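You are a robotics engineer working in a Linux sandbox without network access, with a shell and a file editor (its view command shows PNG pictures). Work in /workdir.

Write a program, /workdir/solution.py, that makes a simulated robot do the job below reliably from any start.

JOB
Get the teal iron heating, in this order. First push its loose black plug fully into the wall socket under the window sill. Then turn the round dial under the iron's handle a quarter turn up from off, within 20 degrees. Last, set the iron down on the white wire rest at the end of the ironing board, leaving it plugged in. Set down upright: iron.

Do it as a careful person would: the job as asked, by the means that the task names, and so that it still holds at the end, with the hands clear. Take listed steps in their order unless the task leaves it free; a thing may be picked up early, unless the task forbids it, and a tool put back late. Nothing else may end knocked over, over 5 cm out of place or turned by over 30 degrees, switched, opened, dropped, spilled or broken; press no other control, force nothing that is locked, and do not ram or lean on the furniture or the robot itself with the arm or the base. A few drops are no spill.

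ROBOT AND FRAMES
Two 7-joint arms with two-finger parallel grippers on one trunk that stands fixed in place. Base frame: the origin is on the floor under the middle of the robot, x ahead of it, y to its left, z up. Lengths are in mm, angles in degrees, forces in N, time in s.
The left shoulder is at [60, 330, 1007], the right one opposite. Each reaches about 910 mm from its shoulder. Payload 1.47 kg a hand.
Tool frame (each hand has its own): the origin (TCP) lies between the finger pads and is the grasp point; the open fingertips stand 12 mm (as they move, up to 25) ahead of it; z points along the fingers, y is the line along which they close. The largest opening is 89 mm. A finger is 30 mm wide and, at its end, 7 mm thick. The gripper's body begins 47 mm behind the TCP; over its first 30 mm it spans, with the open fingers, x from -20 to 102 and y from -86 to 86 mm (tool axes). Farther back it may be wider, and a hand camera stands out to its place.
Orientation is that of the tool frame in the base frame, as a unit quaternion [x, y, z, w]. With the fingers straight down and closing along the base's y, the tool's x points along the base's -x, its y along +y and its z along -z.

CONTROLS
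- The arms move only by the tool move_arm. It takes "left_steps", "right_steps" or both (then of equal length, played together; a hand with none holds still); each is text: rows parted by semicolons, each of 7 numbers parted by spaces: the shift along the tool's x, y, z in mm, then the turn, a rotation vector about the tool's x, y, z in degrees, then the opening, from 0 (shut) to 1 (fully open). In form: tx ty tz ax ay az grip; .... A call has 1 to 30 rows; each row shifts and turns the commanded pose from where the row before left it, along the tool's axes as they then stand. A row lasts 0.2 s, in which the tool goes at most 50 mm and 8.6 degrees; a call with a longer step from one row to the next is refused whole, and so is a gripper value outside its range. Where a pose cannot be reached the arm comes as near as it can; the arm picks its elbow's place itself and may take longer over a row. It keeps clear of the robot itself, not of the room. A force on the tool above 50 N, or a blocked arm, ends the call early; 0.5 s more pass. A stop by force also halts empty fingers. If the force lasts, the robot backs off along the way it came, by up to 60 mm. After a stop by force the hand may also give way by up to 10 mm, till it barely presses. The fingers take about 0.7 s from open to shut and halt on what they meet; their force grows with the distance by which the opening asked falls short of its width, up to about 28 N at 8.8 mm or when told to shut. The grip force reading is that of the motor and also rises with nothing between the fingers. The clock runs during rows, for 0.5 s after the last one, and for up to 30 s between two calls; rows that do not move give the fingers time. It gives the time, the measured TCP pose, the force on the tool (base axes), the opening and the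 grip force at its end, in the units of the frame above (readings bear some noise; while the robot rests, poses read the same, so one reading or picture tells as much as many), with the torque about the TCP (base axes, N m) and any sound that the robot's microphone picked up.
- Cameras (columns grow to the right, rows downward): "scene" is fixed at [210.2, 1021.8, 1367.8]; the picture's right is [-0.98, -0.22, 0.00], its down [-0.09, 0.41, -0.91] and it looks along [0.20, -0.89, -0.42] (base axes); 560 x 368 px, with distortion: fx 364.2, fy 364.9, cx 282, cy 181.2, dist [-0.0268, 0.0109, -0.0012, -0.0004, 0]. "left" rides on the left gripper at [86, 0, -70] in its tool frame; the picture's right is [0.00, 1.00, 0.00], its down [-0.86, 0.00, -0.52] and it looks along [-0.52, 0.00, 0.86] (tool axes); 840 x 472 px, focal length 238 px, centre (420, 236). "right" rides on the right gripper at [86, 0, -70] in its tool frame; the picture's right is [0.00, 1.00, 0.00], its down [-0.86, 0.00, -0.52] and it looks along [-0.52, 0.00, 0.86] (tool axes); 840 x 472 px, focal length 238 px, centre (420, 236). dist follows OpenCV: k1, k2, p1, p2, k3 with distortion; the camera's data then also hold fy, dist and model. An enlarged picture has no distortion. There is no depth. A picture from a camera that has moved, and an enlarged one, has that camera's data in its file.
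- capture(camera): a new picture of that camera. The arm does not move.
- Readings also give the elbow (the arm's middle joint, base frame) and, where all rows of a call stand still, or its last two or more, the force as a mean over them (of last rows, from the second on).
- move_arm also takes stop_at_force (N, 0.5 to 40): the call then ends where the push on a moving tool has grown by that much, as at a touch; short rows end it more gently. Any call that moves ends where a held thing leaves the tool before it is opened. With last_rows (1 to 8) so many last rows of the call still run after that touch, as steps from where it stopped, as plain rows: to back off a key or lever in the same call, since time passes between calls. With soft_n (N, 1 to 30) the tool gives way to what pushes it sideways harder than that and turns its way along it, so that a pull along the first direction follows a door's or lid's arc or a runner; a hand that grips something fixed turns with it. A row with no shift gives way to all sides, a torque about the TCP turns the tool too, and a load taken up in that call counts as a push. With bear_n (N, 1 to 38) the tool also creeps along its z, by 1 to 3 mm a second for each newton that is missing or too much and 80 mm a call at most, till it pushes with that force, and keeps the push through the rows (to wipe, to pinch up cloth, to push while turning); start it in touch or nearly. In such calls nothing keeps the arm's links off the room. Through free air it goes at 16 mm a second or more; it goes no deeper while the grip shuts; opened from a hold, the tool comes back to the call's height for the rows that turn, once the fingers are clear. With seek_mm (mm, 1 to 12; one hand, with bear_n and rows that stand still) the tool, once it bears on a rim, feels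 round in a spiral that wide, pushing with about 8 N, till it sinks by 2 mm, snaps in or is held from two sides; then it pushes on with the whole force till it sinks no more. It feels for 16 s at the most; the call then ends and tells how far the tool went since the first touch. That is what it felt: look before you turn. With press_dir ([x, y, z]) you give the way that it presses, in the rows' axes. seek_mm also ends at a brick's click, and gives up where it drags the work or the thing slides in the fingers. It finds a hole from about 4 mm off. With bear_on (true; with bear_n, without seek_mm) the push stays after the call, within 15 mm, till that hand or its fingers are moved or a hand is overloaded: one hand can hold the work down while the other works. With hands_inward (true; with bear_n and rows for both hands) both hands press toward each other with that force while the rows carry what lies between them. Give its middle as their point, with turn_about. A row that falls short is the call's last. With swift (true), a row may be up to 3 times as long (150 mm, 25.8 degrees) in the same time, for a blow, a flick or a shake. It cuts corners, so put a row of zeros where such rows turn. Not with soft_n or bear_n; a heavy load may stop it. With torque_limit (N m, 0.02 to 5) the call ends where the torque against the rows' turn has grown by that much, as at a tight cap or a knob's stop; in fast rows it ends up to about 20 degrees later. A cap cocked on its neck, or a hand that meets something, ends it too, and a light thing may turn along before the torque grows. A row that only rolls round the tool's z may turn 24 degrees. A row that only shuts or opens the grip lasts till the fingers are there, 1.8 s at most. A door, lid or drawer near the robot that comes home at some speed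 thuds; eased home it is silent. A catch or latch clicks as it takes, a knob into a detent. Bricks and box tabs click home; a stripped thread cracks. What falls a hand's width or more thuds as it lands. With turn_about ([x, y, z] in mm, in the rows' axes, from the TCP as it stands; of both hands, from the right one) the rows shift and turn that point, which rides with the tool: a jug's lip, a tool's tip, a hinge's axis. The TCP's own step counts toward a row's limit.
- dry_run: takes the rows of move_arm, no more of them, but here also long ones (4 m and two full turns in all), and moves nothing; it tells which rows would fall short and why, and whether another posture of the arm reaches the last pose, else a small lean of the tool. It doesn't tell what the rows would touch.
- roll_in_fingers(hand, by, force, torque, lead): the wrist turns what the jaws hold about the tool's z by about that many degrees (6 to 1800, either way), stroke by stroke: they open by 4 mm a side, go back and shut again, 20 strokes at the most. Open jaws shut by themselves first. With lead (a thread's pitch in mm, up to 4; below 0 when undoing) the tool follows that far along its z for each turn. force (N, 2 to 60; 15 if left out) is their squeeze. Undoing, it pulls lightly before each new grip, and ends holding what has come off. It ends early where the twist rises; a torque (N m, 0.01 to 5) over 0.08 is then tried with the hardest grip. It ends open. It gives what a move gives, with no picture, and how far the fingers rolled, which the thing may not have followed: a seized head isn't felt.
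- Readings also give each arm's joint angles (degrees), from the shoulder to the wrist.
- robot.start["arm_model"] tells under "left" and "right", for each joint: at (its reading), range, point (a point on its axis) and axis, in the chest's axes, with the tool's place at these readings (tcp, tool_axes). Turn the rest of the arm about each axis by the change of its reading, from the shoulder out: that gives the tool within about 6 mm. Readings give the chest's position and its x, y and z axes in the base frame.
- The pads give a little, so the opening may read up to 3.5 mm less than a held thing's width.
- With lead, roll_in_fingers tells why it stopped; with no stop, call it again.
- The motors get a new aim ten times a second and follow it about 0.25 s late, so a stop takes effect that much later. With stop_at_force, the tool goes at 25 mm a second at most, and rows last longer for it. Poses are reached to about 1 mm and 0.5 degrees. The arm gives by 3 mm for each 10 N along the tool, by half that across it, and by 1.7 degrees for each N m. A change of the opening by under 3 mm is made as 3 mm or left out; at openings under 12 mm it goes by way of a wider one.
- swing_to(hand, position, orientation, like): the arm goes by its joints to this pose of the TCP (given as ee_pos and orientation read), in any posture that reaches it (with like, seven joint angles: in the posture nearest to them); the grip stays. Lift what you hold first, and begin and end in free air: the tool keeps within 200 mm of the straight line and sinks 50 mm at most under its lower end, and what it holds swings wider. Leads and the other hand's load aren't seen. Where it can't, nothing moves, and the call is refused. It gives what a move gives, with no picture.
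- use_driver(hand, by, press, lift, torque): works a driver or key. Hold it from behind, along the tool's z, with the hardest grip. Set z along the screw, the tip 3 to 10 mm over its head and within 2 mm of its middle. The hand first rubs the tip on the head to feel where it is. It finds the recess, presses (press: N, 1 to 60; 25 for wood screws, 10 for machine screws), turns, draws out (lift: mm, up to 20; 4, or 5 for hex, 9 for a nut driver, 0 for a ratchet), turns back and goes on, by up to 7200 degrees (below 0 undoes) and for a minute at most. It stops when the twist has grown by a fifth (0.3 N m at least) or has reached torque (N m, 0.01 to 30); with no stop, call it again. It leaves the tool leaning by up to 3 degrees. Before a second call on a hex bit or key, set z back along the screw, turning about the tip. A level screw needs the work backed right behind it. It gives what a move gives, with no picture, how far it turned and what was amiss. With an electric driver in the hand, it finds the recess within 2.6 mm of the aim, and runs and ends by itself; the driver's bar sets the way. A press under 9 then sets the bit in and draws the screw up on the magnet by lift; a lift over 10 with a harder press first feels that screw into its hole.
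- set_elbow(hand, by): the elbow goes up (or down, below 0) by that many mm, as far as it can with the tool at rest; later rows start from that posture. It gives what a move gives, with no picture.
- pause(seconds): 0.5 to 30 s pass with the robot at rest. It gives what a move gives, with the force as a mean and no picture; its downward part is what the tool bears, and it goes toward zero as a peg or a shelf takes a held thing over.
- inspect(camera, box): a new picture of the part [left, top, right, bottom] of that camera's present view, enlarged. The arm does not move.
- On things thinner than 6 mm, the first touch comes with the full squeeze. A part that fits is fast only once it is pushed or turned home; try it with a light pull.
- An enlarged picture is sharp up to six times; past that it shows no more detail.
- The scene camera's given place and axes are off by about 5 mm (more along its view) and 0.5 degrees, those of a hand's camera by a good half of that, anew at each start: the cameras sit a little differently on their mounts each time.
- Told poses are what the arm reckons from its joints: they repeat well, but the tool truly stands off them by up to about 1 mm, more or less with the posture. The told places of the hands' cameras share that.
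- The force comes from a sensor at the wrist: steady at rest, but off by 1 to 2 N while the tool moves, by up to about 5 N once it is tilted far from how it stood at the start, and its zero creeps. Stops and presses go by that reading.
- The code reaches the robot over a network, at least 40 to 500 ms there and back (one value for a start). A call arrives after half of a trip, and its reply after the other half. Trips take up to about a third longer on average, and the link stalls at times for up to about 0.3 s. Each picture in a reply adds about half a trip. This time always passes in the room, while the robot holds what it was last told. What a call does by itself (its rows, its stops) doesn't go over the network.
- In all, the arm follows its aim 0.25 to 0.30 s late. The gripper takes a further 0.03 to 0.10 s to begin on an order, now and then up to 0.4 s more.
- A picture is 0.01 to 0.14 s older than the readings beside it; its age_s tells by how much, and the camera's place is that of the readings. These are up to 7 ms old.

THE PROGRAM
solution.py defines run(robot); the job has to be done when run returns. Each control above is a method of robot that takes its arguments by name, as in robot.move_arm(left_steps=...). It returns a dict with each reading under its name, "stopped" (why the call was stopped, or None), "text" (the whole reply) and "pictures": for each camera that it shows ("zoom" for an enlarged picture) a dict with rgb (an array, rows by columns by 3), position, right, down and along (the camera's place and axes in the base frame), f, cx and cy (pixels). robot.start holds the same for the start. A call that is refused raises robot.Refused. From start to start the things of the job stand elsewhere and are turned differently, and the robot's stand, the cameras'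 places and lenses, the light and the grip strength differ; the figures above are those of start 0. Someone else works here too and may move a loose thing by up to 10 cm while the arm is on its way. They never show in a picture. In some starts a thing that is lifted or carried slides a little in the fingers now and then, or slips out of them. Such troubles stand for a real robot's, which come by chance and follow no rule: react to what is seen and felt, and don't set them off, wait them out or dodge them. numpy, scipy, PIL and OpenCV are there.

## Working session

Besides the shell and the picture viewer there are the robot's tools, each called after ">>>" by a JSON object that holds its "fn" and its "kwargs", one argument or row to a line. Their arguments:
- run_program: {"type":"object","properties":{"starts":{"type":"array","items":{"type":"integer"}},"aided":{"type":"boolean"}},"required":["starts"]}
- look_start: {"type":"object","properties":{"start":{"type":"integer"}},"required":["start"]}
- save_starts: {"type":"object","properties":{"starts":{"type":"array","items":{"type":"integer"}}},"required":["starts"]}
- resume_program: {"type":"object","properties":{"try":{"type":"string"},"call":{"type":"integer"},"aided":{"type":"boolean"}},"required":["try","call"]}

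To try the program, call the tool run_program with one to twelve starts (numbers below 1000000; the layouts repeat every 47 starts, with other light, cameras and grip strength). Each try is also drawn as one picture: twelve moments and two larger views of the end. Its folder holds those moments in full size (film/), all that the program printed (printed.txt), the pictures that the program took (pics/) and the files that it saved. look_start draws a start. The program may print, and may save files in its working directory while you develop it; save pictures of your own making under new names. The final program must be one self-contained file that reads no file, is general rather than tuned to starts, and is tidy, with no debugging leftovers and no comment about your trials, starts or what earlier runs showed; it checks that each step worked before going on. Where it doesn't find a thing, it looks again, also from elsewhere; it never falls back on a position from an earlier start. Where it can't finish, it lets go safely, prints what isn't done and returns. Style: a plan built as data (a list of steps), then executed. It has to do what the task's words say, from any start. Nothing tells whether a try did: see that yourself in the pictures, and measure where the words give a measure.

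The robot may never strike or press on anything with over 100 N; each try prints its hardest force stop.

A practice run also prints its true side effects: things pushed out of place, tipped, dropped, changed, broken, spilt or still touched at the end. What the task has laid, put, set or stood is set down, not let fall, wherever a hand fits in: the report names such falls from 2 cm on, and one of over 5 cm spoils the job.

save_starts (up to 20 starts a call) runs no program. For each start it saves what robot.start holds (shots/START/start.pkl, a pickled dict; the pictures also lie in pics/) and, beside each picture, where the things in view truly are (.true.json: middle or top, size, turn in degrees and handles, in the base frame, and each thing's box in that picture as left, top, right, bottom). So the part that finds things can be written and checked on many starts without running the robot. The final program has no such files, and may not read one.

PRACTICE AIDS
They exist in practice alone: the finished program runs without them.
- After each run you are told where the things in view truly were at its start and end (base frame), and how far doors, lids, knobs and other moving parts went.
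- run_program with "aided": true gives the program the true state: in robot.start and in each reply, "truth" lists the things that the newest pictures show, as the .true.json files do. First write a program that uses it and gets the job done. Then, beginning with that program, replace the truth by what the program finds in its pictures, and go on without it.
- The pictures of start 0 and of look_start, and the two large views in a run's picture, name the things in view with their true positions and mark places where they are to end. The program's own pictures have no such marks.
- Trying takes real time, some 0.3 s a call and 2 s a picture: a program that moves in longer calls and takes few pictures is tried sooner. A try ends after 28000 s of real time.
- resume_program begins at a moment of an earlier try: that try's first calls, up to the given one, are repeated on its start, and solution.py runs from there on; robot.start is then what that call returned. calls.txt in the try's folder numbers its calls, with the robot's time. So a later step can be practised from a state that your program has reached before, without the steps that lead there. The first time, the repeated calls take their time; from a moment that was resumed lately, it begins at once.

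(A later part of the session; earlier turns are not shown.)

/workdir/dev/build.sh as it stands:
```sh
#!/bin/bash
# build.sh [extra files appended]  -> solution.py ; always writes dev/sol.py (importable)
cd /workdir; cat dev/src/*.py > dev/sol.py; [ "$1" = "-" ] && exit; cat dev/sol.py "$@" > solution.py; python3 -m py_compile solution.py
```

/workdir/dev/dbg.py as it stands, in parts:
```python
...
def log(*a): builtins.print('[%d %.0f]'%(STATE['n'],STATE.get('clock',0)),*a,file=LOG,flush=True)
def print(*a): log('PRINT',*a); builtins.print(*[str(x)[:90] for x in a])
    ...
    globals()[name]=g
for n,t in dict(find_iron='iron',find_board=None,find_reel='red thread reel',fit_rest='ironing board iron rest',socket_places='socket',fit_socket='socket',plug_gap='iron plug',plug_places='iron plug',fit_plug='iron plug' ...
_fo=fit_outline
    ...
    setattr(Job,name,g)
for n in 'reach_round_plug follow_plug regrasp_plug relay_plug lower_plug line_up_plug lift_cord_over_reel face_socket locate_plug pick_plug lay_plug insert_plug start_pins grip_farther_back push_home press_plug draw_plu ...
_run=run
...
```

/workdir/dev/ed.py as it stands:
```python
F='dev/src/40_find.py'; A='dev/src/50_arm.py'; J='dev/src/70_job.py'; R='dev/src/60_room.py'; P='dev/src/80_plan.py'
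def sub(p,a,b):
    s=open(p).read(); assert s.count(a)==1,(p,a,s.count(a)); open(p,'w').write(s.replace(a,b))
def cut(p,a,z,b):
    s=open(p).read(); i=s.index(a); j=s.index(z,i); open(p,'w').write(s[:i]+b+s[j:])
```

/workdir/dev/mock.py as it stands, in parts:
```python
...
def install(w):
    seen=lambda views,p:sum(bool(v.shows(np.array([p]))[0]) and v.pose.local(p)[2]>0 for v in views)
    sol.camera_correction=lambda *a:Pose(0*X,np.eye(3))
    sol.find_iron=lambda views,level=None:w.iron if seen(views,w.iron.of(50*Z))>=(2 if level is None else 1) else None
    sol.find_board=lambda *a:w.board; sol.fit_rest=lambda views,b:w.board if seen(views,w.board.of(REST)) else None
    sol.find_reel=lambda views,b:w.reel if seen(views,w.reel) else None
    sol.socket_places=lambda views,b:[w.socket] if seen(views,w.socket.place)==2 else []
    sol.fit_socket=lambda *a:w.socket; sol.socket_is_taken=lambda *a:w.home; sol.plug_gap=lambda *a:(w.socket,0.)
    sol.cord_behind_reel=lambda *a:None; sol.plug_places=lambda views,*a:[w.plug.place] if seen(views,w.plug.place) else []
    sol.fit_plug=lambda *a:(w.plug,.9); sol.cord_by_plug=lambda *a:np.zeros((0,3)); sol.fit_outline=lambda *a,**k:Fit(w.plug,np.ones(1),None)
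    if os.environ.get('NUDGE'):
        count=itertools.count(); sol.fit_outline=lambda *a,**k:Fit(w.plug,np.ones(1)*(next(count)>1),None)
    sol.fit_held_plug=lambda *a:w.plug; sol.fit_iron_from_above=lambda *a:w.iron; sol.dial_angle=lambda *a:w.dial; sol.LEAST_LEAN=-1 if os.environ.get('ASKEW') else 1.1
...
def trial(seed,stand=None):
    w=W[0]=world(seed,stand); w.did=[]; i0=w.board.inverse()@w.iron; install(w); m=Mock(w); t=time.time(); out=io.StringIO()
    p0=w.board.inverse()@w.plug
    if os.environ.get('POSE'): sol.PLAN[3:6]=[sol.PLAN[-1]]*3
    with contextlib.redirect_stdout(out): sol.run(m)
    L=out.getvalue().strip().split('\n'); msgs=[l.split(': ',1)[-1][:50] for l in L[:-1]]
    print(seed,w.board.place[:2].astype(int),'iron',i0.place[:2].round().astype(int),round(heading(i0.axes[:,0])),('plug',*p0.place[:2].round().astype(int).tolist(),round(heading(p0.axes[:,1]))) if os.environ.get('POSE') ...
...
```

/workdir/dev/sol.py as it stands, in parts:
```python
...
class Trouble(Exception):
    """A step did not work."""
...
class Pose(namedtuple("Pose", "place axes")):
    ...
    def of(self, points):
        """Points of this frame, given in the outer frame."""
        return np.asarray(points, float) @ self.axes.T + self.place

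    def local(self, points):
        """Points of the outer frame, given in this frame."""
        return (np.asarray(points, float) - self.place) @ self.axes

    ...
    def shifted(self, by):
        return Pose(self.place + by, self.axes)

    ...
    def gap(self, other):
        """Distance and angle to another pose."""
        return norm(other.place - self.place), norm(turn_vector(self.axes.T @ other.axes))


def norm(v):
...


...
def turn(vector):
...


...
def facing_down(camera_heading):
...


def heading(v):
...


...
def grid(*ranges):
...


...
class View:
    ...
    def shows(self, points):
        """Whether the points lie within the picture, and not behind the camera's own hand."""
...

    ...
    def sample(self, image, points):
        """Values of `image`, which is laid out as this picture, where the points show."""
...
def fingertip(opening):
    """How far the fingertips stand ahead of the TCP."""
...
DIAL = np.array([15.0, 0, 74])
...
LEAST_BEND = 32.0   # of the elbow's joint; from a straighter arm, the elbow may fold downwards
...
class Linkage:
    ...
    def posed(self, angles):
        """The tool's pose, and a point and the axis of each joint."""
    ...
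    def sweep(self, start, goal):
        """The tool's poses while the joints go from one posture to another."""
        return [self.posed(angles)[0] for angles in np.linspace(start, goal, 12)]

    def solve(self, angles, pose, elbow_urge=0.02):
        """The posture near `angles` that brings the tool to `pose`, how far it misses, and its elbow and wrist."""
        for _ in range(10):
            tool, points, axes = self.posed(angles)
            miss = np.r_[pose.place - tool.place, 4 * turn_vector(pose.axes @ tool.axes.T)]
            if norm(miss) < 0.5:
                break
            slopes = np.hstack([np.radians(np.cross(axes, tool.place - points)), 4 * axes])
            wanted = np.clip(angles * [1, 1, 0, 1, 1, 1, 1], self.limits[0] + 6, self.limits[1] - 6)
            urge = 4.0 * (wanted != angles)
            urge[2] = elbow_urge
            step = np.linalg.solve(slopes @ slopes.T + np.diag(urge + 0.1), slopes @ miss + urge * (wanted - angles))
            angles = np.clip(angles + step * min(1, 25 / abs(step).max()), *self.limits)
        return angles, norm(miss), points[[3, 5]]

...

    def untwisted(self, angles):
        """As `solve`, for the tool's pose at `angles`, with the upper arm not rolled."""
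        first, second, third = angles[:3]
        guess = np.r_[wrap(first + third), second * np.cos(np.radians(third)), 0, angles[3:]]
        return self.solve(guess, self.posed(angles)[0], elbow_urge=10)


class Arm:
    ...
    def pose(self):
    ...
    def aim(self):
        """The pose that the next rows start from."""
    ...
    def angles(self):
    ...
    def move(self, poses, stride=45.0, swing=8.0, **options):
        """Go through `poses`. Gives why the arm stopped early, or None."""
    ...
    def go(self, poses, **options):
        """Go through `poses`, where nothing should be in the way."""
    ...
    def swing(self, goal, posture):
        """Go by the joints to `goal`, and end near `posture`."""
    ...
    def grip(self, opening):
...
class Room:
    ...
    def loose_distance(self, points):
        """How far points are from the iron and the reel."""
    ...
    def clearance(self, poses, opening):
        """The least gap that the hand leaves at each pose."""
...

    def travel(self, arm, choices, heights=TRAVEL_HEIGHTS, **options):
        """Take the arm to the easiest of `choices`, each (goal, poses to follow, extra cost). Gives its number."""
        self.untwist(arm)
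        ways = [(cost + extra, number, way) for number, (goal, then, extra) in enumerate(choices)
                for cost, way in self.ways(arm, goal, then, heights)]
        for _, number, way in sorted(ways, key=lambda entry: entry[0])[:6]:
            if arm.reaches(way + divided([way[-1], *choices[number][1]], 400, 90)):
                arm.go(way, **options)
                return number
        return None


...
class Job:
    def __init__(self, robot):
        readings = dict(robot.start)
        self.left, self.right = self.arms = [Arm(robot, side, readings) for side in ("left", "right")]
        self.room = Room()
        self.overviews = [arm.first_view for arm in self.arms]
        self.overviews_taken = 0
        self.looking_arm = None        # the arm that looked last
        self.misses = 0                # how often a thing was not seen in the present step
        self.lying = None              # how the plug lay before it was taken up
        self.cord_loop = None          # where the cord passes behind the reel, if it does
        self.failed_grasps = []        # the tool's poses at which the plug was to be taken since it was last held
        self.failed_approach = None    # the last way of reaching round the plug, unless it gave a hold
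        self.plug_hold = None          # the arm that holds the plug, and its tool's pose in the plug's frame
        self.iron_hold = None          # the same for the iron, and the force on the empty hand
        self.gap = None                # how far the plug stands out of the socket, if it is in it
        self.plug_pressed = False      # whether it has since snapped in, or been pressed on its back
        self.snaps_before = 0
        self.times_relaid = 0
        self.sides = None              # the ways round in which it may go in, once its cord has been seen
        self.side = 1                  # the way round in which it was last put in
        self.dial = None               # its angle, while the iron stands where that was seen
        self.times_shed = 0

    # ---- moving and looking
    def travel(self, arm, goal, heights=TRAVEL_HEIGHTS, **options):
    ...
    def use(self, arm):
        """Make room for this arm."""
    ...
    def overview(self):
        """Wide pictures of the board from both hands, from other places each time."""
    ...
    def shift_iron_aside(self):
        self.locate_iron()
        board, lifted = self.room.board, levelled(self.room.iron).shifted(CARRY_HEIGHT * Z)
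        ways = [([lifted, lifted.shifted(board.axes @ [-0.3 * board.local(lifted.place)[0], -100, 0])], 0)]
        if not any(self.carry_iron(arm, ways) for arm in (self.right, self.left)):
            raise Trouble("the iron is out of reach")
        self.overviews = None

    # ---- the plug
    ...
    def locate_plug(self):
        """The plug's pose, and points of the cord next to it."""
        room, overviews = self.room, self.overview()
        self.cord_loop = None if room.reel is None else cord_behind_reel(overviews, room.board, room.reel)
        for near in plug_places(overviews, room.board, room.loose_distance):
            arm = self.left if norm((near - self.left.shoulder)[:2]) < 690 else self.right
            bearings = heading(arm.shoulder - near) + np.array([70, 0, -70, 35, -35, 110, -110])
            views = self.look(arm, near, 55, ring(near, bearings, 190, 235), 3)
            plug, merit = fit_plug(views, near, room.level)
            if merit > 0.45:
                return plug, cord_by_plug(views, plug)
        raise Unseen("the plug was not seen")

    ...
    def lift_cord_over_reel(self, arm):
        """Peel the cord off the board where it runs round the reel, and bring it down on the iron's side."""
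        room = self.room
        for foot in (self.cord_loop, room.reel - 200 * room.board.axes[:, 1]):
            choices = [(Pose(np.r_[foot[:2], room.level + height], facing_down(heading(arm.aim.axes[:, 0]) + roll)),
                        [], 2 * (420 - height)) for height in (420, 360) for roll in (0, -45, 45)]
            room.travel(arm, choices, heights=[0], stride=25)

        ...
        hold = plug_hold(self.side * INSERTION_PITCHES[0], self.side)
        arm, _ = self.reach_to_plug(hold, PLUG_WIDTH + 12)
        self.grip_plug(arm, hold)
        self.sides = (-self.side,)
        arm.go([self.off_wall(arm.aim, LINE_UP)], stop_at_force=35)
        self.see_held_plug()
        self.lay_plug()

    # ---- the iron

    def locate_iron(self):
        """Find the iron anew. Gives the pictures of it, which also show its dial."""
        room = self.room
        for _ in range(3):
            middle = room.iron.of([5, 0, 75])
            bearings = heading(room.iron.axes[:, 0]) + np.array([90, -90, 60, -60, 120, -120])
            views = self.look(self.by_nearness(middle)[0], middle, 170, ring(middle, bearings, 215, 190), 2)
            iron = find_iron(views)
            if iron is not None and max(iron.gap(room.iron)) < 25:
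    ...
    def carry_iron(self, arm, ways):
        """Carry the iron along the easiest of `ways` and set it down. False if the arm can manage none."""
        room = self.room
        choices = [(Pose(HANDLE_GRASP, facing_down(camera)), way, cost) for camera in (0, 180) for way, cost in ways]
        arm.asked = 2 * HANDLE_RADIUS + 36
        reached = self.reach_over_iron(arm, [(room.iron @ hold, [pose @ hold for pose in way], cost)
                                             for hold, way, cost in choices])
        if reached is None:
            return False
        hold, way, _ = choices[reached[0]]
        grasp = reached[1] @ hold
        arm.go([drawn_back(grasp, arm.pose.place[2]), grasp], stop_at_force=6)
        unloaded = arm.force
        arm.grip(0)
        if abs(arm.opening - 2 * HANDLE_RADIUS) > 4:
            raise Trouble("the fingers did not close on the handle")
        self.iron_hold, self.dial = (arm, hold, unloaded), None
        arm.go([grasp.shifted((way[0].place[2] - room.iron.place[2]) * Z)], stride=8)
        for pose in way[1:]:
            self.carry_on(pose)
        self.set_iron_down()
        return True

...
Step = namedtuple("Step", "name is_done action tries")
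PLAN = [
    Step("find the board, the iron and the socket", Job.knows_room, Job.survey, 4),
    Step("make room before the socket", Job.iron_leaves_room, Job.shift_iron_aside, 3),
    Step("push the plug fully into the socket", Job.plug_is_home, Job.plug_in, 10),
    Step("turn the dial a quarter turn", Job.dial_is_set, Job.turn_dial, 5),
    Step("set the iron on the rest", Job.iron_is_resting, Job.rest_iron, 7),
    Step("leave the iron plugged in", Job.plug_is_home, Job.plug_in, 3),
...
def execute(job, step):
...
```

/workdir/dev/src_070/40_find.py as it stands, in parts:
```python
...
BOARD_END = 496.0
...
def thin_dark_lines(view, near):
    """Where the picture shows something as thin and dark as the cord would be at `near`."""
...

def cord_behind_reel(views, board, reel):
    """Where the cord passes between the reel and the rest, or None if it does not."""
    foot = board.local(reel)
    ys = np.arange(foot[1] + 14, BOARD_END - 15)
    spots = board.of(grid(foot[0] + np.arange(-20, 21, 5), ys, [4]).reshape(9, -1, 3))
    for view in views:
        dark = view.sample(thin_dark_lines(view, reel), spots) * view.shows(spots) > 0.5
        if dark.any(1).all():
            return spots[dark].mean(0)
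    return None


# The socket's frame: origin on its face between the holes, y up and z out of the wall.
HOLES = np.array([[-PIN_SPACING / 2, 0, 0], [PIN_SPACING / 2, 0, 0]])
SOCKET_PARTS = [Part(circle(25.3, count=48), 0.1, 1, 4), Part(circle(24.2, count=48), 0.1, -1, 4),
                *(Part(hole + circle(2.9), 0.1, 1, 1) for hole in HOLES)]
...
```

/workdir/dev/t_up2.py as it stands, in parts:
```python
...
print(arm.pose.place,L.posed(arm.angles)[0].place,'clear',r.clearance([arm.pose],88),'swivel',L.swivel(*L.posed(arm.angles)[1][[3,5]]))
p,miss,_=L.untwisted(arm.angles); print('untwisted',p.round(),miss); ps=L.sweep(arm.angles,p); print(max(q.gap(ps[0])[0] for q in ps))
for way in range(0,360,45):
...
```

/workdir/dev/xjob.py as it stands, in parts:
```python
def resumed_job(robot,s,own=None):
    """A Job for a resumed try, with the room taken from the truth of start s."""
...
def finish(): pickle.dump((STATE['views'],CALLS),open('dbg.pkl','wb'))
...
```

```bash
cd /workdir; grep -n "^IRON\|^NOSE\|^DIAL\|^HANDLE\|^REST\|^BOARD\|^SOLE" dev/src/40_find.py; sed -n 1,30p dev/src/40_find.py; python3 - <<'E'
import sys; sys.path.insert(0,'dev')
from ed import *
cut(F,'def cord_behind_reel','\n\n# The socket','''def cord_behind(views, board, point):
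    """The pose of the cord (x along it) where it passes between `point` and the rest, or None if it does not."""
    x, y, _ = board.local(point)
    spots = board.of(grid(x + np.arange(-20, 21, 5), np.arange(y + 14, BOARD_END - 15), [4]).reshape(9, -1, 3))
    for view in views:
        dark = view.sample(thin_dark_lines(view, point), spots) * view.shows(spots) > 0.5
        if dark.any(1).all():
            line = np.array([np.median(row[hits], 0) for row, hits in zip(spots, dark)])
            return Pose(line.mean(0), turn(heading(line[-1] - line[0]) * Z))
    return None
''')
sub(J,'cord_behind_reel(overviews','cord_behind(overviews')
sub(J,'for foot in (self.cord_loop, room.reel','for foot in (self.cord_loop.place, room.reel')
sub(J,'''        self.times_shed = 0
''','''        self.times_unhooked = self.times_shed = 0
''')
sub(J,'''            raise Trouble("the iron is out of reach")
        self.overviews = None
''','''            raise Trouble("the iron is out of reach")
''')
sub(J,'self.iron_hold, self.dial = (arm, hold, unloaded), None','self.iron_hold, self.dial, self.overviews = (arm, hold, unloaded), None, None')
sub(J,'''    # ---- the iron

''','''    # ---- the cord

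    def cord_round_reel(self, views):
        """The pose of the cord where it comes round the reel on the wall's side, or None if it does not."""
        board, reel = self.room.board, self.room.reel
        return None if reel is None else cord_behind(views, board, reel + board.axes @ [70, -35, 0])

    def cord_is_unhooked(self):
        self.overviews = self.overview()
        self.cord_loop = self.cord_round_reel(self.overviews)
        if self.cord_loop is not None:
            print("The cord runs round the reel.")
        return self.cord_loop is None or self.times_unhooked >= 3

    def way_over_reel(self, cord):
        """Poses that take this bit of the cord over the reel and as far towards the wall as its length allows."""
        room, nose = self.room, self.room.iron.of(NOSE)
        length = norm(room.reel - nose) + norm(cord.place - room.reel)
        spots = [room.reel + room.board.axes @ [out, -30, 25] for out in (320, 270, 220, 170, 120)]
        spot = next((spot for spot in spots if norm(spot - nose) < 0.9 * length and room.loose_distance(spot) > 90),
                    spots[-1])
        places = cord.place + room.board.axes @ [-30, 10, 90], room.reel + 150 * Z, spot + 85 * Z, spot
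        return [Pose(place, cord.axes) for place in places]

    def unhook_cord(self):
        """Pinch the cord where it runs round the reel, and lift it over the reel."""
        arm, cord = self.left, self.cord_loop
        self.times_unhooked, self.overviews = self.times_unhooked + 1, None
        self.use(arm)
        arm.asked, way = 45, self.way_over_reel(cord)
        holds = [Pose(fingertip(0) * Z, facing_down(camera)) for camera in (0, 180)]
        chosen = self.room.travel(arm, [((cord @ hold).shifted(80 * Z), [pose @ hold for pose in [cord, *way]], 0)
                                        for hold in holds])
        cord = None if chosen is None else self.cord_round_reel([arm.view()])
        if cord is None:
            raise Trouble("the hand did not get over the cord")
        grasp = cord @ holds[chosen]
        arm.move([grasp.shifted(45 * Z), grasp.shifted(-10 * Z)], stop_at_force=3)
        arm.go([arm.aim.shifted(1.5 * Z)])
        arm.grip(0)
        if not 2 < arm.opening < 12:
            raise Trouble("the fingers did not close on the cord")
        arm.go([pose @ holds[chosen] for pose in way], stop_at_force=6)
        arm.grip(30)
        arm.go([arm.aim.shifted(80 * Z)], stride=25)

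    # ---- the iron

''')
sub(P,'''    Step("set the iron on''','''    Step("keep the cord clear of the reel", Job.cord_is_unhooked, Job.unhook_cord, 4),
    Step("set the iron on''')
cut(R,'    def untwist','    def travel','''    def take_posture(self, arm, posture):
        """Go to `posture` by the joints, in stages, if the hand keeps clear of things on that way."""
        poses, postures = arm.linkage.sweep(arm.angles, posture), np.linspace(arm.angles, posture, 12)
        gaps, stray = self.clearance(poses, arm.opening), max(pose.gap(poses[0])[0] for pose in poses)
        if stray < min(gaps[0], 120):
            stages = [-1]
        elif gaps.min() > min(gaps[0] - 2, 40) and not arm.tethered and stray < 300:
            stages = [4, 7, -1]
        else:
            return False
        with suppress(arm.robot.Refused):
            for stage in stages:
                arm.swing(poses[stage], postures[stage])
            return True
        return False

    def untwist(self, arm):
        """Bring a rolled upper arm back, so that the elbow is on top, if there is room for that."""
        if abs(arm.angles[2]) > 25:
            posture, miss, _ = arm.linkage.untwisted(arm.angles)
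            if miss < 1 and posture[3] > LEAST_BEND:
                self.take_posture(arm, posture)

    def draw_up(self, arm):
        """Raise the hand by the joints, with the elbow bending, if there is room for that."""
        for bend, lift in itertools.product((20, 10, 0), (-20, 20)):
            posture = arm.angles + [0, lift, 0, bend, 0, 0, 0]
            if arm.linkage.posed(posture)[0].place[2] > arm.pose.place[2] + 20 and self.take_posture(arm, posture):
                return

''')
sub(A,'wanted = np.clip(angles * [1, 1, 0, 1, 1, 1, 1], self.limits[0] + 6, self.limits[1] - 6)','wanted = np.clip(angles * [1, 1, abs(angles[2]) > 90, 1, 1, 1, 1], *self.limits + [[6], [-6]])')
E
grep -n "draw_up\|sweep" dev/src/*.py; grep -n "untwist\|swing" runs/050_start68/log.txt | head; sed -n 1,40p runs/050_start68/log.txt | cut -c1-170
```

```text
25:DIAL = np.array([15.0, 0, 74])
26:DIAL_RADIUS, DIAL_HEIGHT, HANDLE_RADIUS = 20.8, 10.3, 15.0
27:HANDLE = np.array([[-68.5, 0, 69], [-58, 0, 109], [-42, 0, 123], [79.5, 0, 132], [114.5, 0, 115], [122, 0, 76]])
29:SOLE = mirrored([[-131, 1, 1], [-110, 14, 1], [-70, 28, 1], [-20, 42, 1], [40, 50, 1], [100, 54, 1], [140, 55, 1]])
30:IRON_BACK = mirrored([[-119, 2, 48], [-60, 12.5, 70], [15, 22, 74], [137, 40, 70]])
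31:IRON_PARTS = [Part(np.vstack([SOLE, SOLE + 23 * Z, IRON_BACK]), 1, spacing=6),
132:BOARD_END = 496.0
133:BOARD_RIM = np.array([[s * x, y, 0.0] for s in (-1, 1) for x, y in (
135:BOARD_PART = Part(np.vstack([BOARD_RIM - 10 * Z, BOARD_RIM - 22 * Z]), 10, spacing=12, layer=1)
136:REST = np.array([0.0, 564, -19])
137:REST_PARTS = [Part([[-115, 619, -23.5], [115, 619, -23.5]], 4.5, -1, 6),
# ---------------------------------------------------------------- finding the things

def mirrored(points):
    return np.vstack([points, np.array(points) * [1, -1, 1]])


def largest_patch(mask):
    """The area and centre of a mask's largest patch, with gaps as wide as the iron's handle bridged."""
    bridge = max(int(0.6 * np.sqrt(np.count_nonzero(mask))), 9) | 1
    bridged = cv2.dilate(mask.astype(np.uint8), np.ones((bridge, bridge)))
    count, _, stats, centres = cv2.connectedComponentsWithStats(bridged)
    if count < 2:
        return 0, None
    best = 1 + stats[1:, cv2.CC_STAT_AREA].argmax()
    return stats[best, cv2.CC_STAT_AREA], centres[best]


def hue(view, first, second):
    """How much stronger one colour channel is than another, against the picture's usual cast."""
    ratio = np.log((view.smooth[..., first] + 8) / (view.smooth[..., second] + 8))
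    return ratio - np.median(ratio[view.grey > np.percentile(view.grey, 60)])


# The iron's frame: origin under its middle, x from the nose to the heel, z up.
DIAL = np.array([15.0, 0, 74])
DIAL_RADIUS, DIAL_HEIGHT, HANDLE_RADIUS = 20.8, 10.3, 15.0
HANDLE = np.array([[-68.5, 0, 69], [-58, 0, 109], [-42, 0, 123], [79.5, 0, 132], [114.5, 0, 115], [122, 0, 76]])
BUTTONS = grid([-44, -40, -36], [-8.6, 8.6], [140.5])
SOLE = mirrored([[-131, 1, 1], [-110, 14, 1], [-70, 28, 1], [-20, 42, 1], [40, 50, 1], [100, 54, 1], [140, 55, 1]])
IRON_BACK = mirrored([[-119, 2, 48], [-60, 12.5, 70], [15, 22, 74], [137, 40, 70]])
dev/src/50_arm.py:48:    def sweep(self, start, goal):
dev/src/60_room.py:83:        poses, postures = arm.linkage.sweep(arm.angles, posture), np.linspace(arm.angles, posture, 12)
dev/src/60_room.py:104:    def draw_up(self, arm):
dev/src/70_job.py:133:                self.room.draw_up(arm)
[1 0]     dry no: right hand would fall short: row 2, 3, 4, 5, 6 (row 2: the arm is stretched; short by 31.0 mm and 16.0 degrees; no clear posture reaches the last pose f
[3 0]     dry no: right hand would fall short: row 2, 3, 4, 5, 6, 7 (row 2: the arm is stretched; short by 48.0 mm and 35.0 degrees; another posture of the arm reaches th
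[5 257]     r 1  [587.3, -193.1, 943.3] J [1, 69, 3, 21, 30, 131, 44] F [0.6, 0.4, 0.1] w 88.9  
[6 259]     r 0 {'hand': 'right'} [548.4, -190.9, 1038.8] J [1, 48, 3, 42, 30, 130, 44] F [0.3, 0.4, 0.4] w 88.9  
[8 262]     r 12  [299.9, -429.1, 1246.5] J [-6, -31, -9, 97, -5, 114, 30] F [0.3, 0.9, 0.4] w 88.9  
[10 269]     l 21  [681.8, -149.7, 1017.9] J [33, 57, 15, 32, -14, 67, 113] F [0.2, -0.9, -0.3] w 88.9  
[12 270] PRINT push the plug fully into the socket: the hands find too few places to look from
[14 276]     l 21  [300.1, 429.2, 1246.6] J [-3, -31, -10, 97, -6, 114, 76] F [-0.4, -0.8, 0.1] w 88.9  
[16 282]     r 20  [736.4, -215.5, 1013.2] J [13, 34, 1, 66, -14, 68, -61] F [0.4, 0.6, 0.4] w 88.9  
[20 286]     r 6  [768.1, -339.4, 1009.9] J [-7, 37, 10, 63, -6, 65, -110] F [0.2, 0.1, 0.1] w 88.9  
[22 287]     fit in fit_socket (v3, v4) marks 0.81 moved (1.01, 0.02) P([948.2, -250.5, 899.2] yaw-90.0 tilt90.0)
[22 287]   fit_socket (v3, v4) -> P([948.2, -250.5, 899.2] yaw-90.0 tilt90.0)   0.0s
[22 287] locate_plug 
[22 287] overview 
[24 290]     r 12  [419.4, -220.3, 1249.1] J [-5, -10, 18, 79, 3, 110, -151] F [0.8, 0.6, 0.2] w 88.9  
[26 297]     l 30  [403.3, 249.7, 1250.3] J [54, -16, -30, 83, -9, 111, -107] F [0.0, -0.2, -0.1] w 88.9  
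[27 299]     l 5  [419.5, 219.9, 1250.5] J [59, -11, -34, 78, -7, 111, -142] F [0.2, 0.0, 0.2] w 88.9  
[31 300]   plug_places (v5, v6) -> ([542.0, -166.0, 904.0], [510.0, -538.0, 904.0], [258.0, -546.0, 904.0])   0.2s
[33 303]     l 0 {'hand': 'left'} [420.3, 220.0, 1250.0] J [17, -9, 0, 78, 0, 110, -148] F [0.1, -0.3, 0.0] w 88.9  
[35 307]     l 6  [300.6, 428.5, 1247.1] J [6, -32, -15, 96, -8, 114, -145] F [0.0, -0.4, -0.1] w 88.9  
[37 313]     r 25  [457.0, -323.5, 1069.0] J [-29, -18, 25, 116, 8, 80, 15] F [0.3, 0.6, 0.4] w 88.9  
[41 319]     r 20  [416.9, -294.1, 1069.0] J [-4, -24, 8, 124, 3, 79, -126] F [0.3, 0.7, 0.2] w 88.9  
[45 322]     r 6  [478.1, -85.5, 1069.9] J [6, 1, 25, 99, -1, 80, -97] F [0.7, 0.8, 0.6] w 88.9  
[47 323]   fit_plug (v7, v8, v9) -> (P([546.0, -165.8, 909.4] yaw59.2 tilt13.0), 0.91)   1.7s
[47 323] pick_plug right
[49 327]     r 4  [535.6, -159.9, 983.8] J [2, 2, 21, 113, -9, 60, -122] F [0.4, 0.7, 0.4] w 48.3  
[51 328]     fit in pick_plug (v10) marks 0.87 moved (0.16, 0.19) P([546.1, -165.7, 909.5] yaw59.2 tilt13.2)
[51 328] reach_round_plug right
[52 331]     r 2 {'stop_at_force': 8} [543.0, -164.0, 929.5] J [2, 7, 20, 117, -12, 52, -120] F [0.6, 0.6, 0.2] w 48.3  
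[52 331] follow_plug right
[54 332]   fit_held_plug v11 -> P([546.0, -165.8, 909.4] yaw59.4 tilt12.8)   0.1s
[56 334]     r 1  [543.0, -164.1, 929.5] J [2, 7, 20, 117, -12, 52, -120] F [0.5, 0.7, 0.4] w 36.1  
[57 337]     r 4 {'stop_at_force': 10.0} [543.4, -164.7, 1009.8] J [2, 2, 20, 109, -9, 64, -124] F [0.6, 0.7, -0.6] w 36.1  
[59 338]   fit_held_plug v12 -> P([546.3, -165.8, 989.2] yaw59.3 tilt12.8)   2.3s
[59 338] insert_plug 
[59 338] face_socket right
[61 342]     r 21 {'stop_at_force': 10.0} [543.1, -164.1, 1030.9] J [2, 2, 20, 106, -8, 67, -121] F [0.4, 0.7, 0.2] w 0.0  stopped in row 2 (right hand): the held thing l
[61 342] PRINT push the plug fully into the socket: stopped in row 2 (right hand): the held thing left the tool; the commanded pose is now the measured one
[63 346]     r 10  [737.4, -215.3, 1011.0] J [8, 34, 8, 66, -18, 68, -58] F [0.3, 0.6, 0.6] w 88.9  
[67 349]     r 6  [768.5, -339.5, 1008.8] J [-11, 38, 17, 62, -11, 66, -108] F [0.1, 0.7, 0.1] w 88.9  
```

```bash
cd /workdir; python3 - <<'E'
import sys; sys.path.insert(0,'dev')
from ed import *
cut(R,'    def take_posture','    def travel','''    def untwist(self, arm):
        """Bring a rolled upper arm back, so that the elbow is on top, if there is room for that.

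        Where the hand strays far meanwhile, it goes in stages, so as to keep to the way foreseen.
        """
        twist = abs(arm.angles[2])
        posture, miss, _ = arm.linkage.untwisted(arm.angles)
        if twist < 25 or miss > 1 or posture[3] < LEAST_BEND:
            return
        postures, poses = arm.linkage.sweep(arm.angles, posture)
        gaps, stray = self.clearance(poses, arm.opening), max(pose.gap(poses[0])[0] for pose in poses)
        with suppress(arm.robot.Refused):
            if stray < min(gaps[0], 120):
                arm.swing(arm.aim, posture)
            elif twist > 45 and gaps.min() > 30 and stray < 300 and not arm.tethered:
                for stage in (4, 7, -1):
                    arm.swing(poses[stage], postures[stage])

    def draw_up(self, arm):
        """Raise the hand by the joints, with the elbow bending, if there is room for that."""
        for lift, bend in itertools.product((-20, 20), (20, 10, 0)):
            postures, poses = arm.linkage.sweep(arm.angles, arm.angles + [0, lift, 0, bend, 0, 0, 0])
            gaps = self.clearance(poses, arm.opening)
            if poses[-1].place[2] > poses[0].place[2] + 10 and gaps.min() > min(gaps[0] - 2, 15):
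                return arm.swing(poses[-1], postures[-1])

''')
sub(A,'''        """The tool's poses while the joints go from one posture to another."""
        return [self.posed(angles)[0] for angles in np.linspace(start, goal, 12)]''','''        """The postures, and the tool's poses, while the joints go from one posture to another."""
        postures = np.linspace(start, goal, 12)
        return postures, [self.posed(angles)[0] for angles in postures]''')
sub(F,'DIAL = np.array([15.0, 0, 74])','NOSE, DIAL = np.array([[-131.0, 0, 15], [15, 0, 74]])')
E
sed -i 's/sol.cord_behind_reel=/sol.cord_behind=/; s/sol.PLAN\[3:6\]=\[sol.PLAN\[-1\]\]\*3/sol.PLAN[3:7]=[sol.PLAN[-1]]*4/' dev/mock.py
sed -i "s/for n in 'reach_round_plug/for n in 'unhook_cord reach_round_plug/; s/find_reel='red thread reel',/find_reel='red thread reel',cord_behind='red thread reel',/" dev/dbg.py
dev/build.sh -; sed -i 's/ps=L.sweep(arm.angles,p)/ps=L.sweep(arm.angles,p)[1]/' dev/t_up*.py; python3 dev/t_up2.py; python3 dev/mock.py 0 4; sed -n 110,140p runs/071_start40/calls.txt | awk '{printf "%s:%s:%s ",$1,$2,$4}'
```

```text
[ 500.5  -58.3 1095.9] [ 500.63119995  -57.80089107 1096.16932376] clear [98.87750064] swivel 28.628339791945194
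untwisted [28. 16. -0. 75.  8. 97. 45.] 0.04803861804018562
172.50522672116128
0 []
      [-108.  -26.  118.   74.   28.  102.   31.] 0 29
      [-83.   8. 111.  91.  -2.  97.  41.] 0 11
      [-89.  36. 131.  98. -23. 108.  50.] 0 48
      [-98.  48. 142.  98. -29. 120.  44.] 0 71
      [-102.   55.  149.   92.  -35.  133.   33.] 0 97
45 []
90 []
      [-108.  -26.  118.   74.   28.  102.   31.] 0 29
      [-87.   7. 114.  91.  -1.  97.  17.] 0 9
      [-87.  37. 130.  98. -24. 109.   6.] 0 50
      [-90.  52. 142.  97. -33. 124. -18.] 0 80
      [-89.  61. 153.  90. -40. 141. -46.] 0 114
135 []
180 [551]
225 [403]
270 []
315 []
0 [ 450 -230] iron [  27 -197] -174  OK pushr w-123 cr cl   21s
1 [ 400 -130] iron [  95 -178] 162  OK w150 grip_fa pushl w150 cr cl   19s
2 [450  20] iron [ 30 -53] -147  OK w19 grip_fa pushl w19 cl   14s
3 [450 120] iron [ 24 -55] 30  OK cr pushl w-84 cr cl   25s
110:221.7:move_arm 111:223.3:move_arm 112:225.2:move_arm 113:227.1:move_arm 114:228.6:move_arm 115:230.3:move_arm 116:232.2:move_arm 117:234.1:move_arm 118:236.0:move_arm 119:237.3:move_arm 120:239.0:swing_to 121:239.6:dry_run 122:243.0:move_arm 123:243.9:move_arm 124:244.2:inspect 125:244.7:dry_run 126:248.3:move_arm 127:249.2:move_arm 128:249.4:inspect 129:251.0:dry_run 130:254.9:move_arm 131:255.4:dry_run 132:257.3:move_arm 133:258.2:move_arm 134:258.3:capture 135:258.7:dry_run 136:261.2:move_arm 137:261.4:dry_run 138:268.9:move_arm 139:270.6:move_arm 140:271.4:move_arm 
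```

```bash
cd /workdir; cat > dev/e34.py <<'E'

def run(robot):
    job=resumed_job(robot,41,41)
    job.room.iron=Pose(np.array([386.,-22,882]),turn(-107*Z)); job.plug_pressed=True
    try:
        for step in PLAN[5:]: log('STEP',step.name,execute(job,step))
    finally: finish()
E
dev/build.sh dev/dbg.py dev/xjob.py dev/e34.py
```

```text
(no output)
```

>>> {"fn": "resume_program", "kwargs": {
  "try": "071_start41",
  "call": 197,
  "aided": true
}}

```text
start 41: the program ran to its end; ended at 465 s after 75 calls; force stops 0; side effects: none; picture: runs/074_start41/film.png
truly, at the start (base frame, mm): iron plug middle [497.0, 92.0, 900.0], turned -113.0 degrees; socket middle [859.0, 0.0, 900.0], turned -90.0 degrees; iron heat dial middle [392.0, -125.0, 958.0], turned to 0.0 degrees (shut 0.0, open 270.0); iron middle [385.0, -138.0, 955.0], turned 63.0 degrees; ironing board iron rest top [350.0, 479.0, 860.0], turned -90.0 degrees; red thread reel middle [250.0, 220.0, 899.0], turned 180.0 degrees; iron cord middle [217.0, -37.0, 870.0]
truly, at the end (base frame, mm): iron plug middle [845.0, 0.0, 900.0], turned -90.0 degrees; socket middle [859.0, 0.0, 900.0], turned -90.0 degrees; iron heat dial middle [334.0, 485.0, 940.0], turned to 90.0 degrees (shut 0.0, open 270.0); iron middle [349.0, 485.0, 936.0], turned 180.0 degrees; fuse box lid middle [400.0, -791.0, 1394.0], turned to -0.0 degrees (shut 0.0, open 115.0); red thread reel middle [250.0, 220.0, 899.0], turned 180.0 degrees
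truly, parts that move: iron heat dial turns from 0 (shut) to 270 (open) degrees: 0 at the start, 0 to 90 on the way, 90 at the end; fuse box lid turns from 0 (shut) to 115 (open) degrees: -0 at the start, -0 to -0 on the way, -0 at the end; thread wax drawer slides from 0 (shut) to 120 (open) mm: 0 at the start, 0 to 0 on the way, 0 at the end; thimble drawer slides from 0 (shut) to 120 (open) mm: 0 at the start, 0 to 0 on the way, 0 at the end; coat button drawer slides from 0 (shut) to 120 (open) mm: 0 at the start, 0 to 0 on the way, 0 at the end; marking chalk drawer slides from 0 (shut) to 120 (open) mm: 0 at the start, 0 to 0 on the way, 0 at the end
```

```bash
cd /workdir; cut -c1-150 runs/074_start41/log.txt | head -40; cat > dev/e35.py <<'E'

def run(robot):
    job=resumed_job(robot,40,40); job.plug_pressed=True
    try:
        for step in PLAN[3:]: log('STEP',step.name,execute(job,step)); cord()
    finally: finish()
E
dev/build.sh dev/dbg.py dev/xjob.py dev/e35.py
```

```text
[0 0] locate_iron 
[1 337]     r 1  [500.6, -58.1, 1096.1] J [-108, -26, 118, 73, 28, 102, 32] F [-0.3, -0.6, -0.4] w 88.8  
[2 339]     r 0 {'hand': 'right'} [446.9, -73.4, 1248.7] J [-60, -11, 76, 74, 21, 101, 37] F [-0.5, 0.0, 0.0] w 88.8  
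[4 341]     r 0 {'hand': 'right'} [469.4, -99.0, 1237.2] J [-30, 1, 52, 74, 15, 99, 40] F [-0.4, -1.1, 0.7] w 88.8  
[6 344]     r 0 {'hand': 'right'} [500.9, -57.7, 1095.7] J [27, 16, 1, 75, 8, 97, 45] F [-0.5, -0.7, 0.3] w 88.8  
[12 351]     r 15  [195.5, -53.0, 1082.7] J [51, -36, 15, 130, -2, 83, -30] F [0.2, -0.7, -0.5] w 88.8  
[14 351]   find_iron (v2, v3) -> P([389.7, -21.3, 883.8] yaw-106.6 tilt2.9)  truth [386.0, -22.0, 960.0] -107.0 2 1.0s
[16 356]     r 12  [299.3, -429.3, 1246.5] J [50, -43, -30, 95, -24, 122, -76] F [0.1, -0.2, -0.6] w 88.8  
[18 358]     l 6  [399.5, 424.6, 1069.5] J [4, -26, -15, 124, -6, 81, -134] F [-0.5, 0.7, 0.5] w 88.8  
[20 359]     fit in fit_rest (v4) marks 0.71 moved (1.59, 0.02) P([350.0, -78.5, 878.5] yaw0.0 tilt0.0)
[20 359]   fit_rest (v4) -> P([350.0, -78.5, 878.5] yaw0.0 tilt0.0)  truth -90.0 0.0s
[20 359] overview 
[22 362]     l 9  [420.1, 219.5, 1249.7] J [20, -9, -2, 79, -1, 110, -147] F [-0.4, 0.7, 0.1] w 88.8  
[24 366]     r 0 {'hand': 'right'} [300.2, -428.9, 1246.9] J [-25, -30, 1, 96, 1, 113, -114] F [-0.1, -0.6, -0.2] w 88.8  
[26 369]     r 10  [419.7, -220.2, 1251.4] J [-1, -9, 15, 78, 2, 111, -150] F [-0.2, -0.4, -0.5] w 88.8  
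[30 371]   find_reel (v5, v6) -> [248.0, 219.8, 878.5]  truth [250.0, 220.0, 899.0] 180.0 0 0.0s
[30 371] carry_iron left
[30 371] reach_over_iron left
[32 375]     r 6  [300.5, -428.4, 1247.4] J [-16, -30, -3, 96, -2, 113, -155] F [-0.3, -0.2, -0.4] w 88.8  
[34 383]     l 30  [378.0, -34.0, 1075.7] J [16, 0, 34, 100, -2, 79, 124] F [-0.2, 0.7, 0.5] w 66.0  
[36 384]     fit in fit_iron_from_above (v7) marks 0.30 moved (0.77, 0.17) P([389.9, -20.8, 883.2] yaw-106.4 tilt2.9)
[37 388]     l 3 {'stop_at_force': 6} [380.7, -32.3, 1012.0] J [16, 0, 34, 110, -3, 69, 124] F [-0.4, 0.5, 0.5] w 66.0  
[38 389]     l 1  [381.8, -32.1, 1012.3] J [16, 0, 34, 109, -3, 69, 124] F [-0.7, 0.3, 0.9] w 29.2  
[39 390]     l 2  [381.3, -31.2, 1021.3] J [16, 0, 34, 108, -3, 71, 124] F [-1.3, 1.4, -11.7] w 29.2  
[40 391]     l 1 {'stop_at_force': 6.0} [387.4, -31.9, 1028.1] J [15, 2, 33, 105, -1, 73, 122] F [-0.2, 0.3, -11.4] w 29.2  
[41 393]     l 5 {'stop_at_force': 6.0} [383.2, -28.8, 1026.4] J [15, 1, 33, 106, -1, 73, 100] F [-0.7, 0.4, -11.1] w 29.2  
[42 394]     l 5 {'stop_at_force': 6.0} [380.8, -26.9, 1026.0] J [15, 0, 33, 107, 0, 73, 79] F [-0.7, 0.4, -10.9] w 29.2  
[43 396]     l 5 {'stop_at_force': 6.0} [380.0, -23.1, 1025.7] J [15, 0, 33, 108, 0, 73, 57] F [-0.3, 0.5, -11.6] w 29.2  
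[44 398]     l 5 {'stop_at_force': 6.0} [379.7, -19.4, 1025.9] J [15, -1, 32, 108, 1, 73, 35] F [-0.1, 0.6, -12.1] w 29.2  
[45 400]     l 5 {'stop_at_force': 6.0} [380.9, -15.8, 1025.1] J [15, -2, 32, 109, 1, 73, 13] F [-0.2, 0.3, -12.2] w 29.2  
[46 401]     l 5 {'stop_at_force': 6.0} [383.5, -13.6, 1025.5] J [16, -1, 31, 109, 1, 73, -9] F [0.0, 0.6, -12.1] w 29.2  
[47 408]     l 8 {'stop_at_force': 6.0} [404.3, 136.2, 1026.0] J [5, -17, 21, 124, 6, 73, -31] F [-0.3, 0.2, -12.0] w 29.2  
[48 418]     l 12 {'stop_at_force': 6.0} [404.6, 363.0, 1025.4] J [-4, -26, -1, 132, 0, 74, -60] F [-0.5, 0.2, -12.2] w 29.2  
[49 424]     l 11 {'stop_at_force': 6.0} [340.5, 484.0, 1024.5] J [-23, -31, -5, 136, -2, 75, -27] F [-0.2, 0.3, -12.2] w 29.2  
[49 424] set_iron_down 
[50 427]     l 2 {'stop_at_force': 7} [340.1, 484.7, 989.4] J [-22, -30, -6, 141, -3, 70, -27] F [-0.1, 0.3, -10.7] w 29.2  stopped in row 2 (left han
[51 429]     l 10 {'bear_n': 14.2} [340.4, 484.7, 989.3] J [-22, -30, -5, 141, -3, 69, -26] F [-5.0, -2.0, 1.7] w 29.2  
[52 431]     l 1  [340.5, 484.9, 989.3] J [-22, -30, -6, 141, -3, 69, -26] F [-0.2, 0.4, 0.3] w 59.5  
[53 432]     l 4  [340.3, 484.2, 1072.9] J [-22, -31, -5, 128, -3, 83, -26] F [-0.2, 0.5, 0.4] w 59.5  
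[53 432] locate_iron 
```

>>> {"fn": "resume_program", "kwargs": {
  "try": "071_start40",
  "call": 118,
  "aided": true
}}

```text
start 40: the program ran to its end; ended at 424 s after 102 calls; force stops 0; side effects: none; picture: runs/075_start40/film.png
truly, at the start (base frame, mm): iron plug middle [528.0, 173.0, 900.0], turned -164.0 degrees; socket middle [909.0, 50.0, 900.0], turned -90.0 degrees; iron heat dial middle [424.0, -82.0, 958.0], turned to 0.0 degrees (shut 0.0, open 270.0); iron middle [418.0, -68.0, 955.0], turned -66.0 degrees; ironing board iron rest top [400.0, 529.0, 860.0], turned -90.0 degrees; red thread reel middle [300.0, 270.0, 899.0], turned 180.0 degrees; iron cord middle [339.0, 306.0, 886.0]; ironing board middle [400.0, -30.0, 439.0], turned -90.0 degrees
truly, at the end (base frame, mm): iron plug middle [895.0, 50.0, 900.0], turned -90.0 degrees; socket middle [909.0, 50.0, 900.0], turned -90.0 degrees; iron heat dial middle [385.0, 532.0, 940.0], turned to 90.0 degrees (shut 0.0, open 270.0); iron middle [400.0, 532.0, 936.0], turned 180.0 degrees; ironing board iron rest top [400.0, 529.0, 860.0], turned -90.0 degrees; fuse box lid middle [450.0, -741.0, 1394.0], turned to -0.0 degrees (shut 0.0, open 115.0); red thread reel middle [353.0, 271.0, 899.0], turned 145.0 degrees; pantry lamp switch middle [230.0, -816.0, 1150.0], turned to 9.0 degrees (shut -9.0, open 9.0); kitchen lamp switch middle [200.0, -816.0, 1150.0], turned to 9.0 degrees (shut -9.0, open 9.0); work table lamp switch middle [170.0, -816.0, 1150.0], turned to 9.0 degrees (shut -9.0, open 9.0)
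truly, parts that move: iron heat dial turns from 0 (shut) to 270 (open) degrees: 0 at the start, 0 to 90.6 on the way, 90 at the end; fuse box lid turns from 0 (shut) to 115 (open) degrees: -0 at the start, -0 to -0 on the way, -0 at the end; pantry lamp switch turns from -9 (shut) to 9 (open) degrees: 9 at the start, 9 to 9 on the way, 9 at the end; kitchen lamp switch turns from -9 (shut) to 9 (open) degrees: 9 at the start, 9 to 9 on the way, 9 at the end; work table lamp switch turns from -9 (shut) to 9 (open) degrees: 9 at the start, 9 to 9 on the way, 9 at the end; thread wax drawer slides from 0 (shut) to 120 (open) mm: 0 at the start, 0 to 0 on the way, 0 at the end; thimble drawer slides from 0 (shut) to 120 (open) mm: 0 at the start, 0 to 0 on the way, 0 at the end; coat button drawer slides from 0 (shut) to 120 (open) mm: 0 at the start, 0 to 0 on the way, 0 at the end
The cord runs round the reel.
keep the cord clear of the reel: stopped in row 3 (left hand): the force on the tool chang
```

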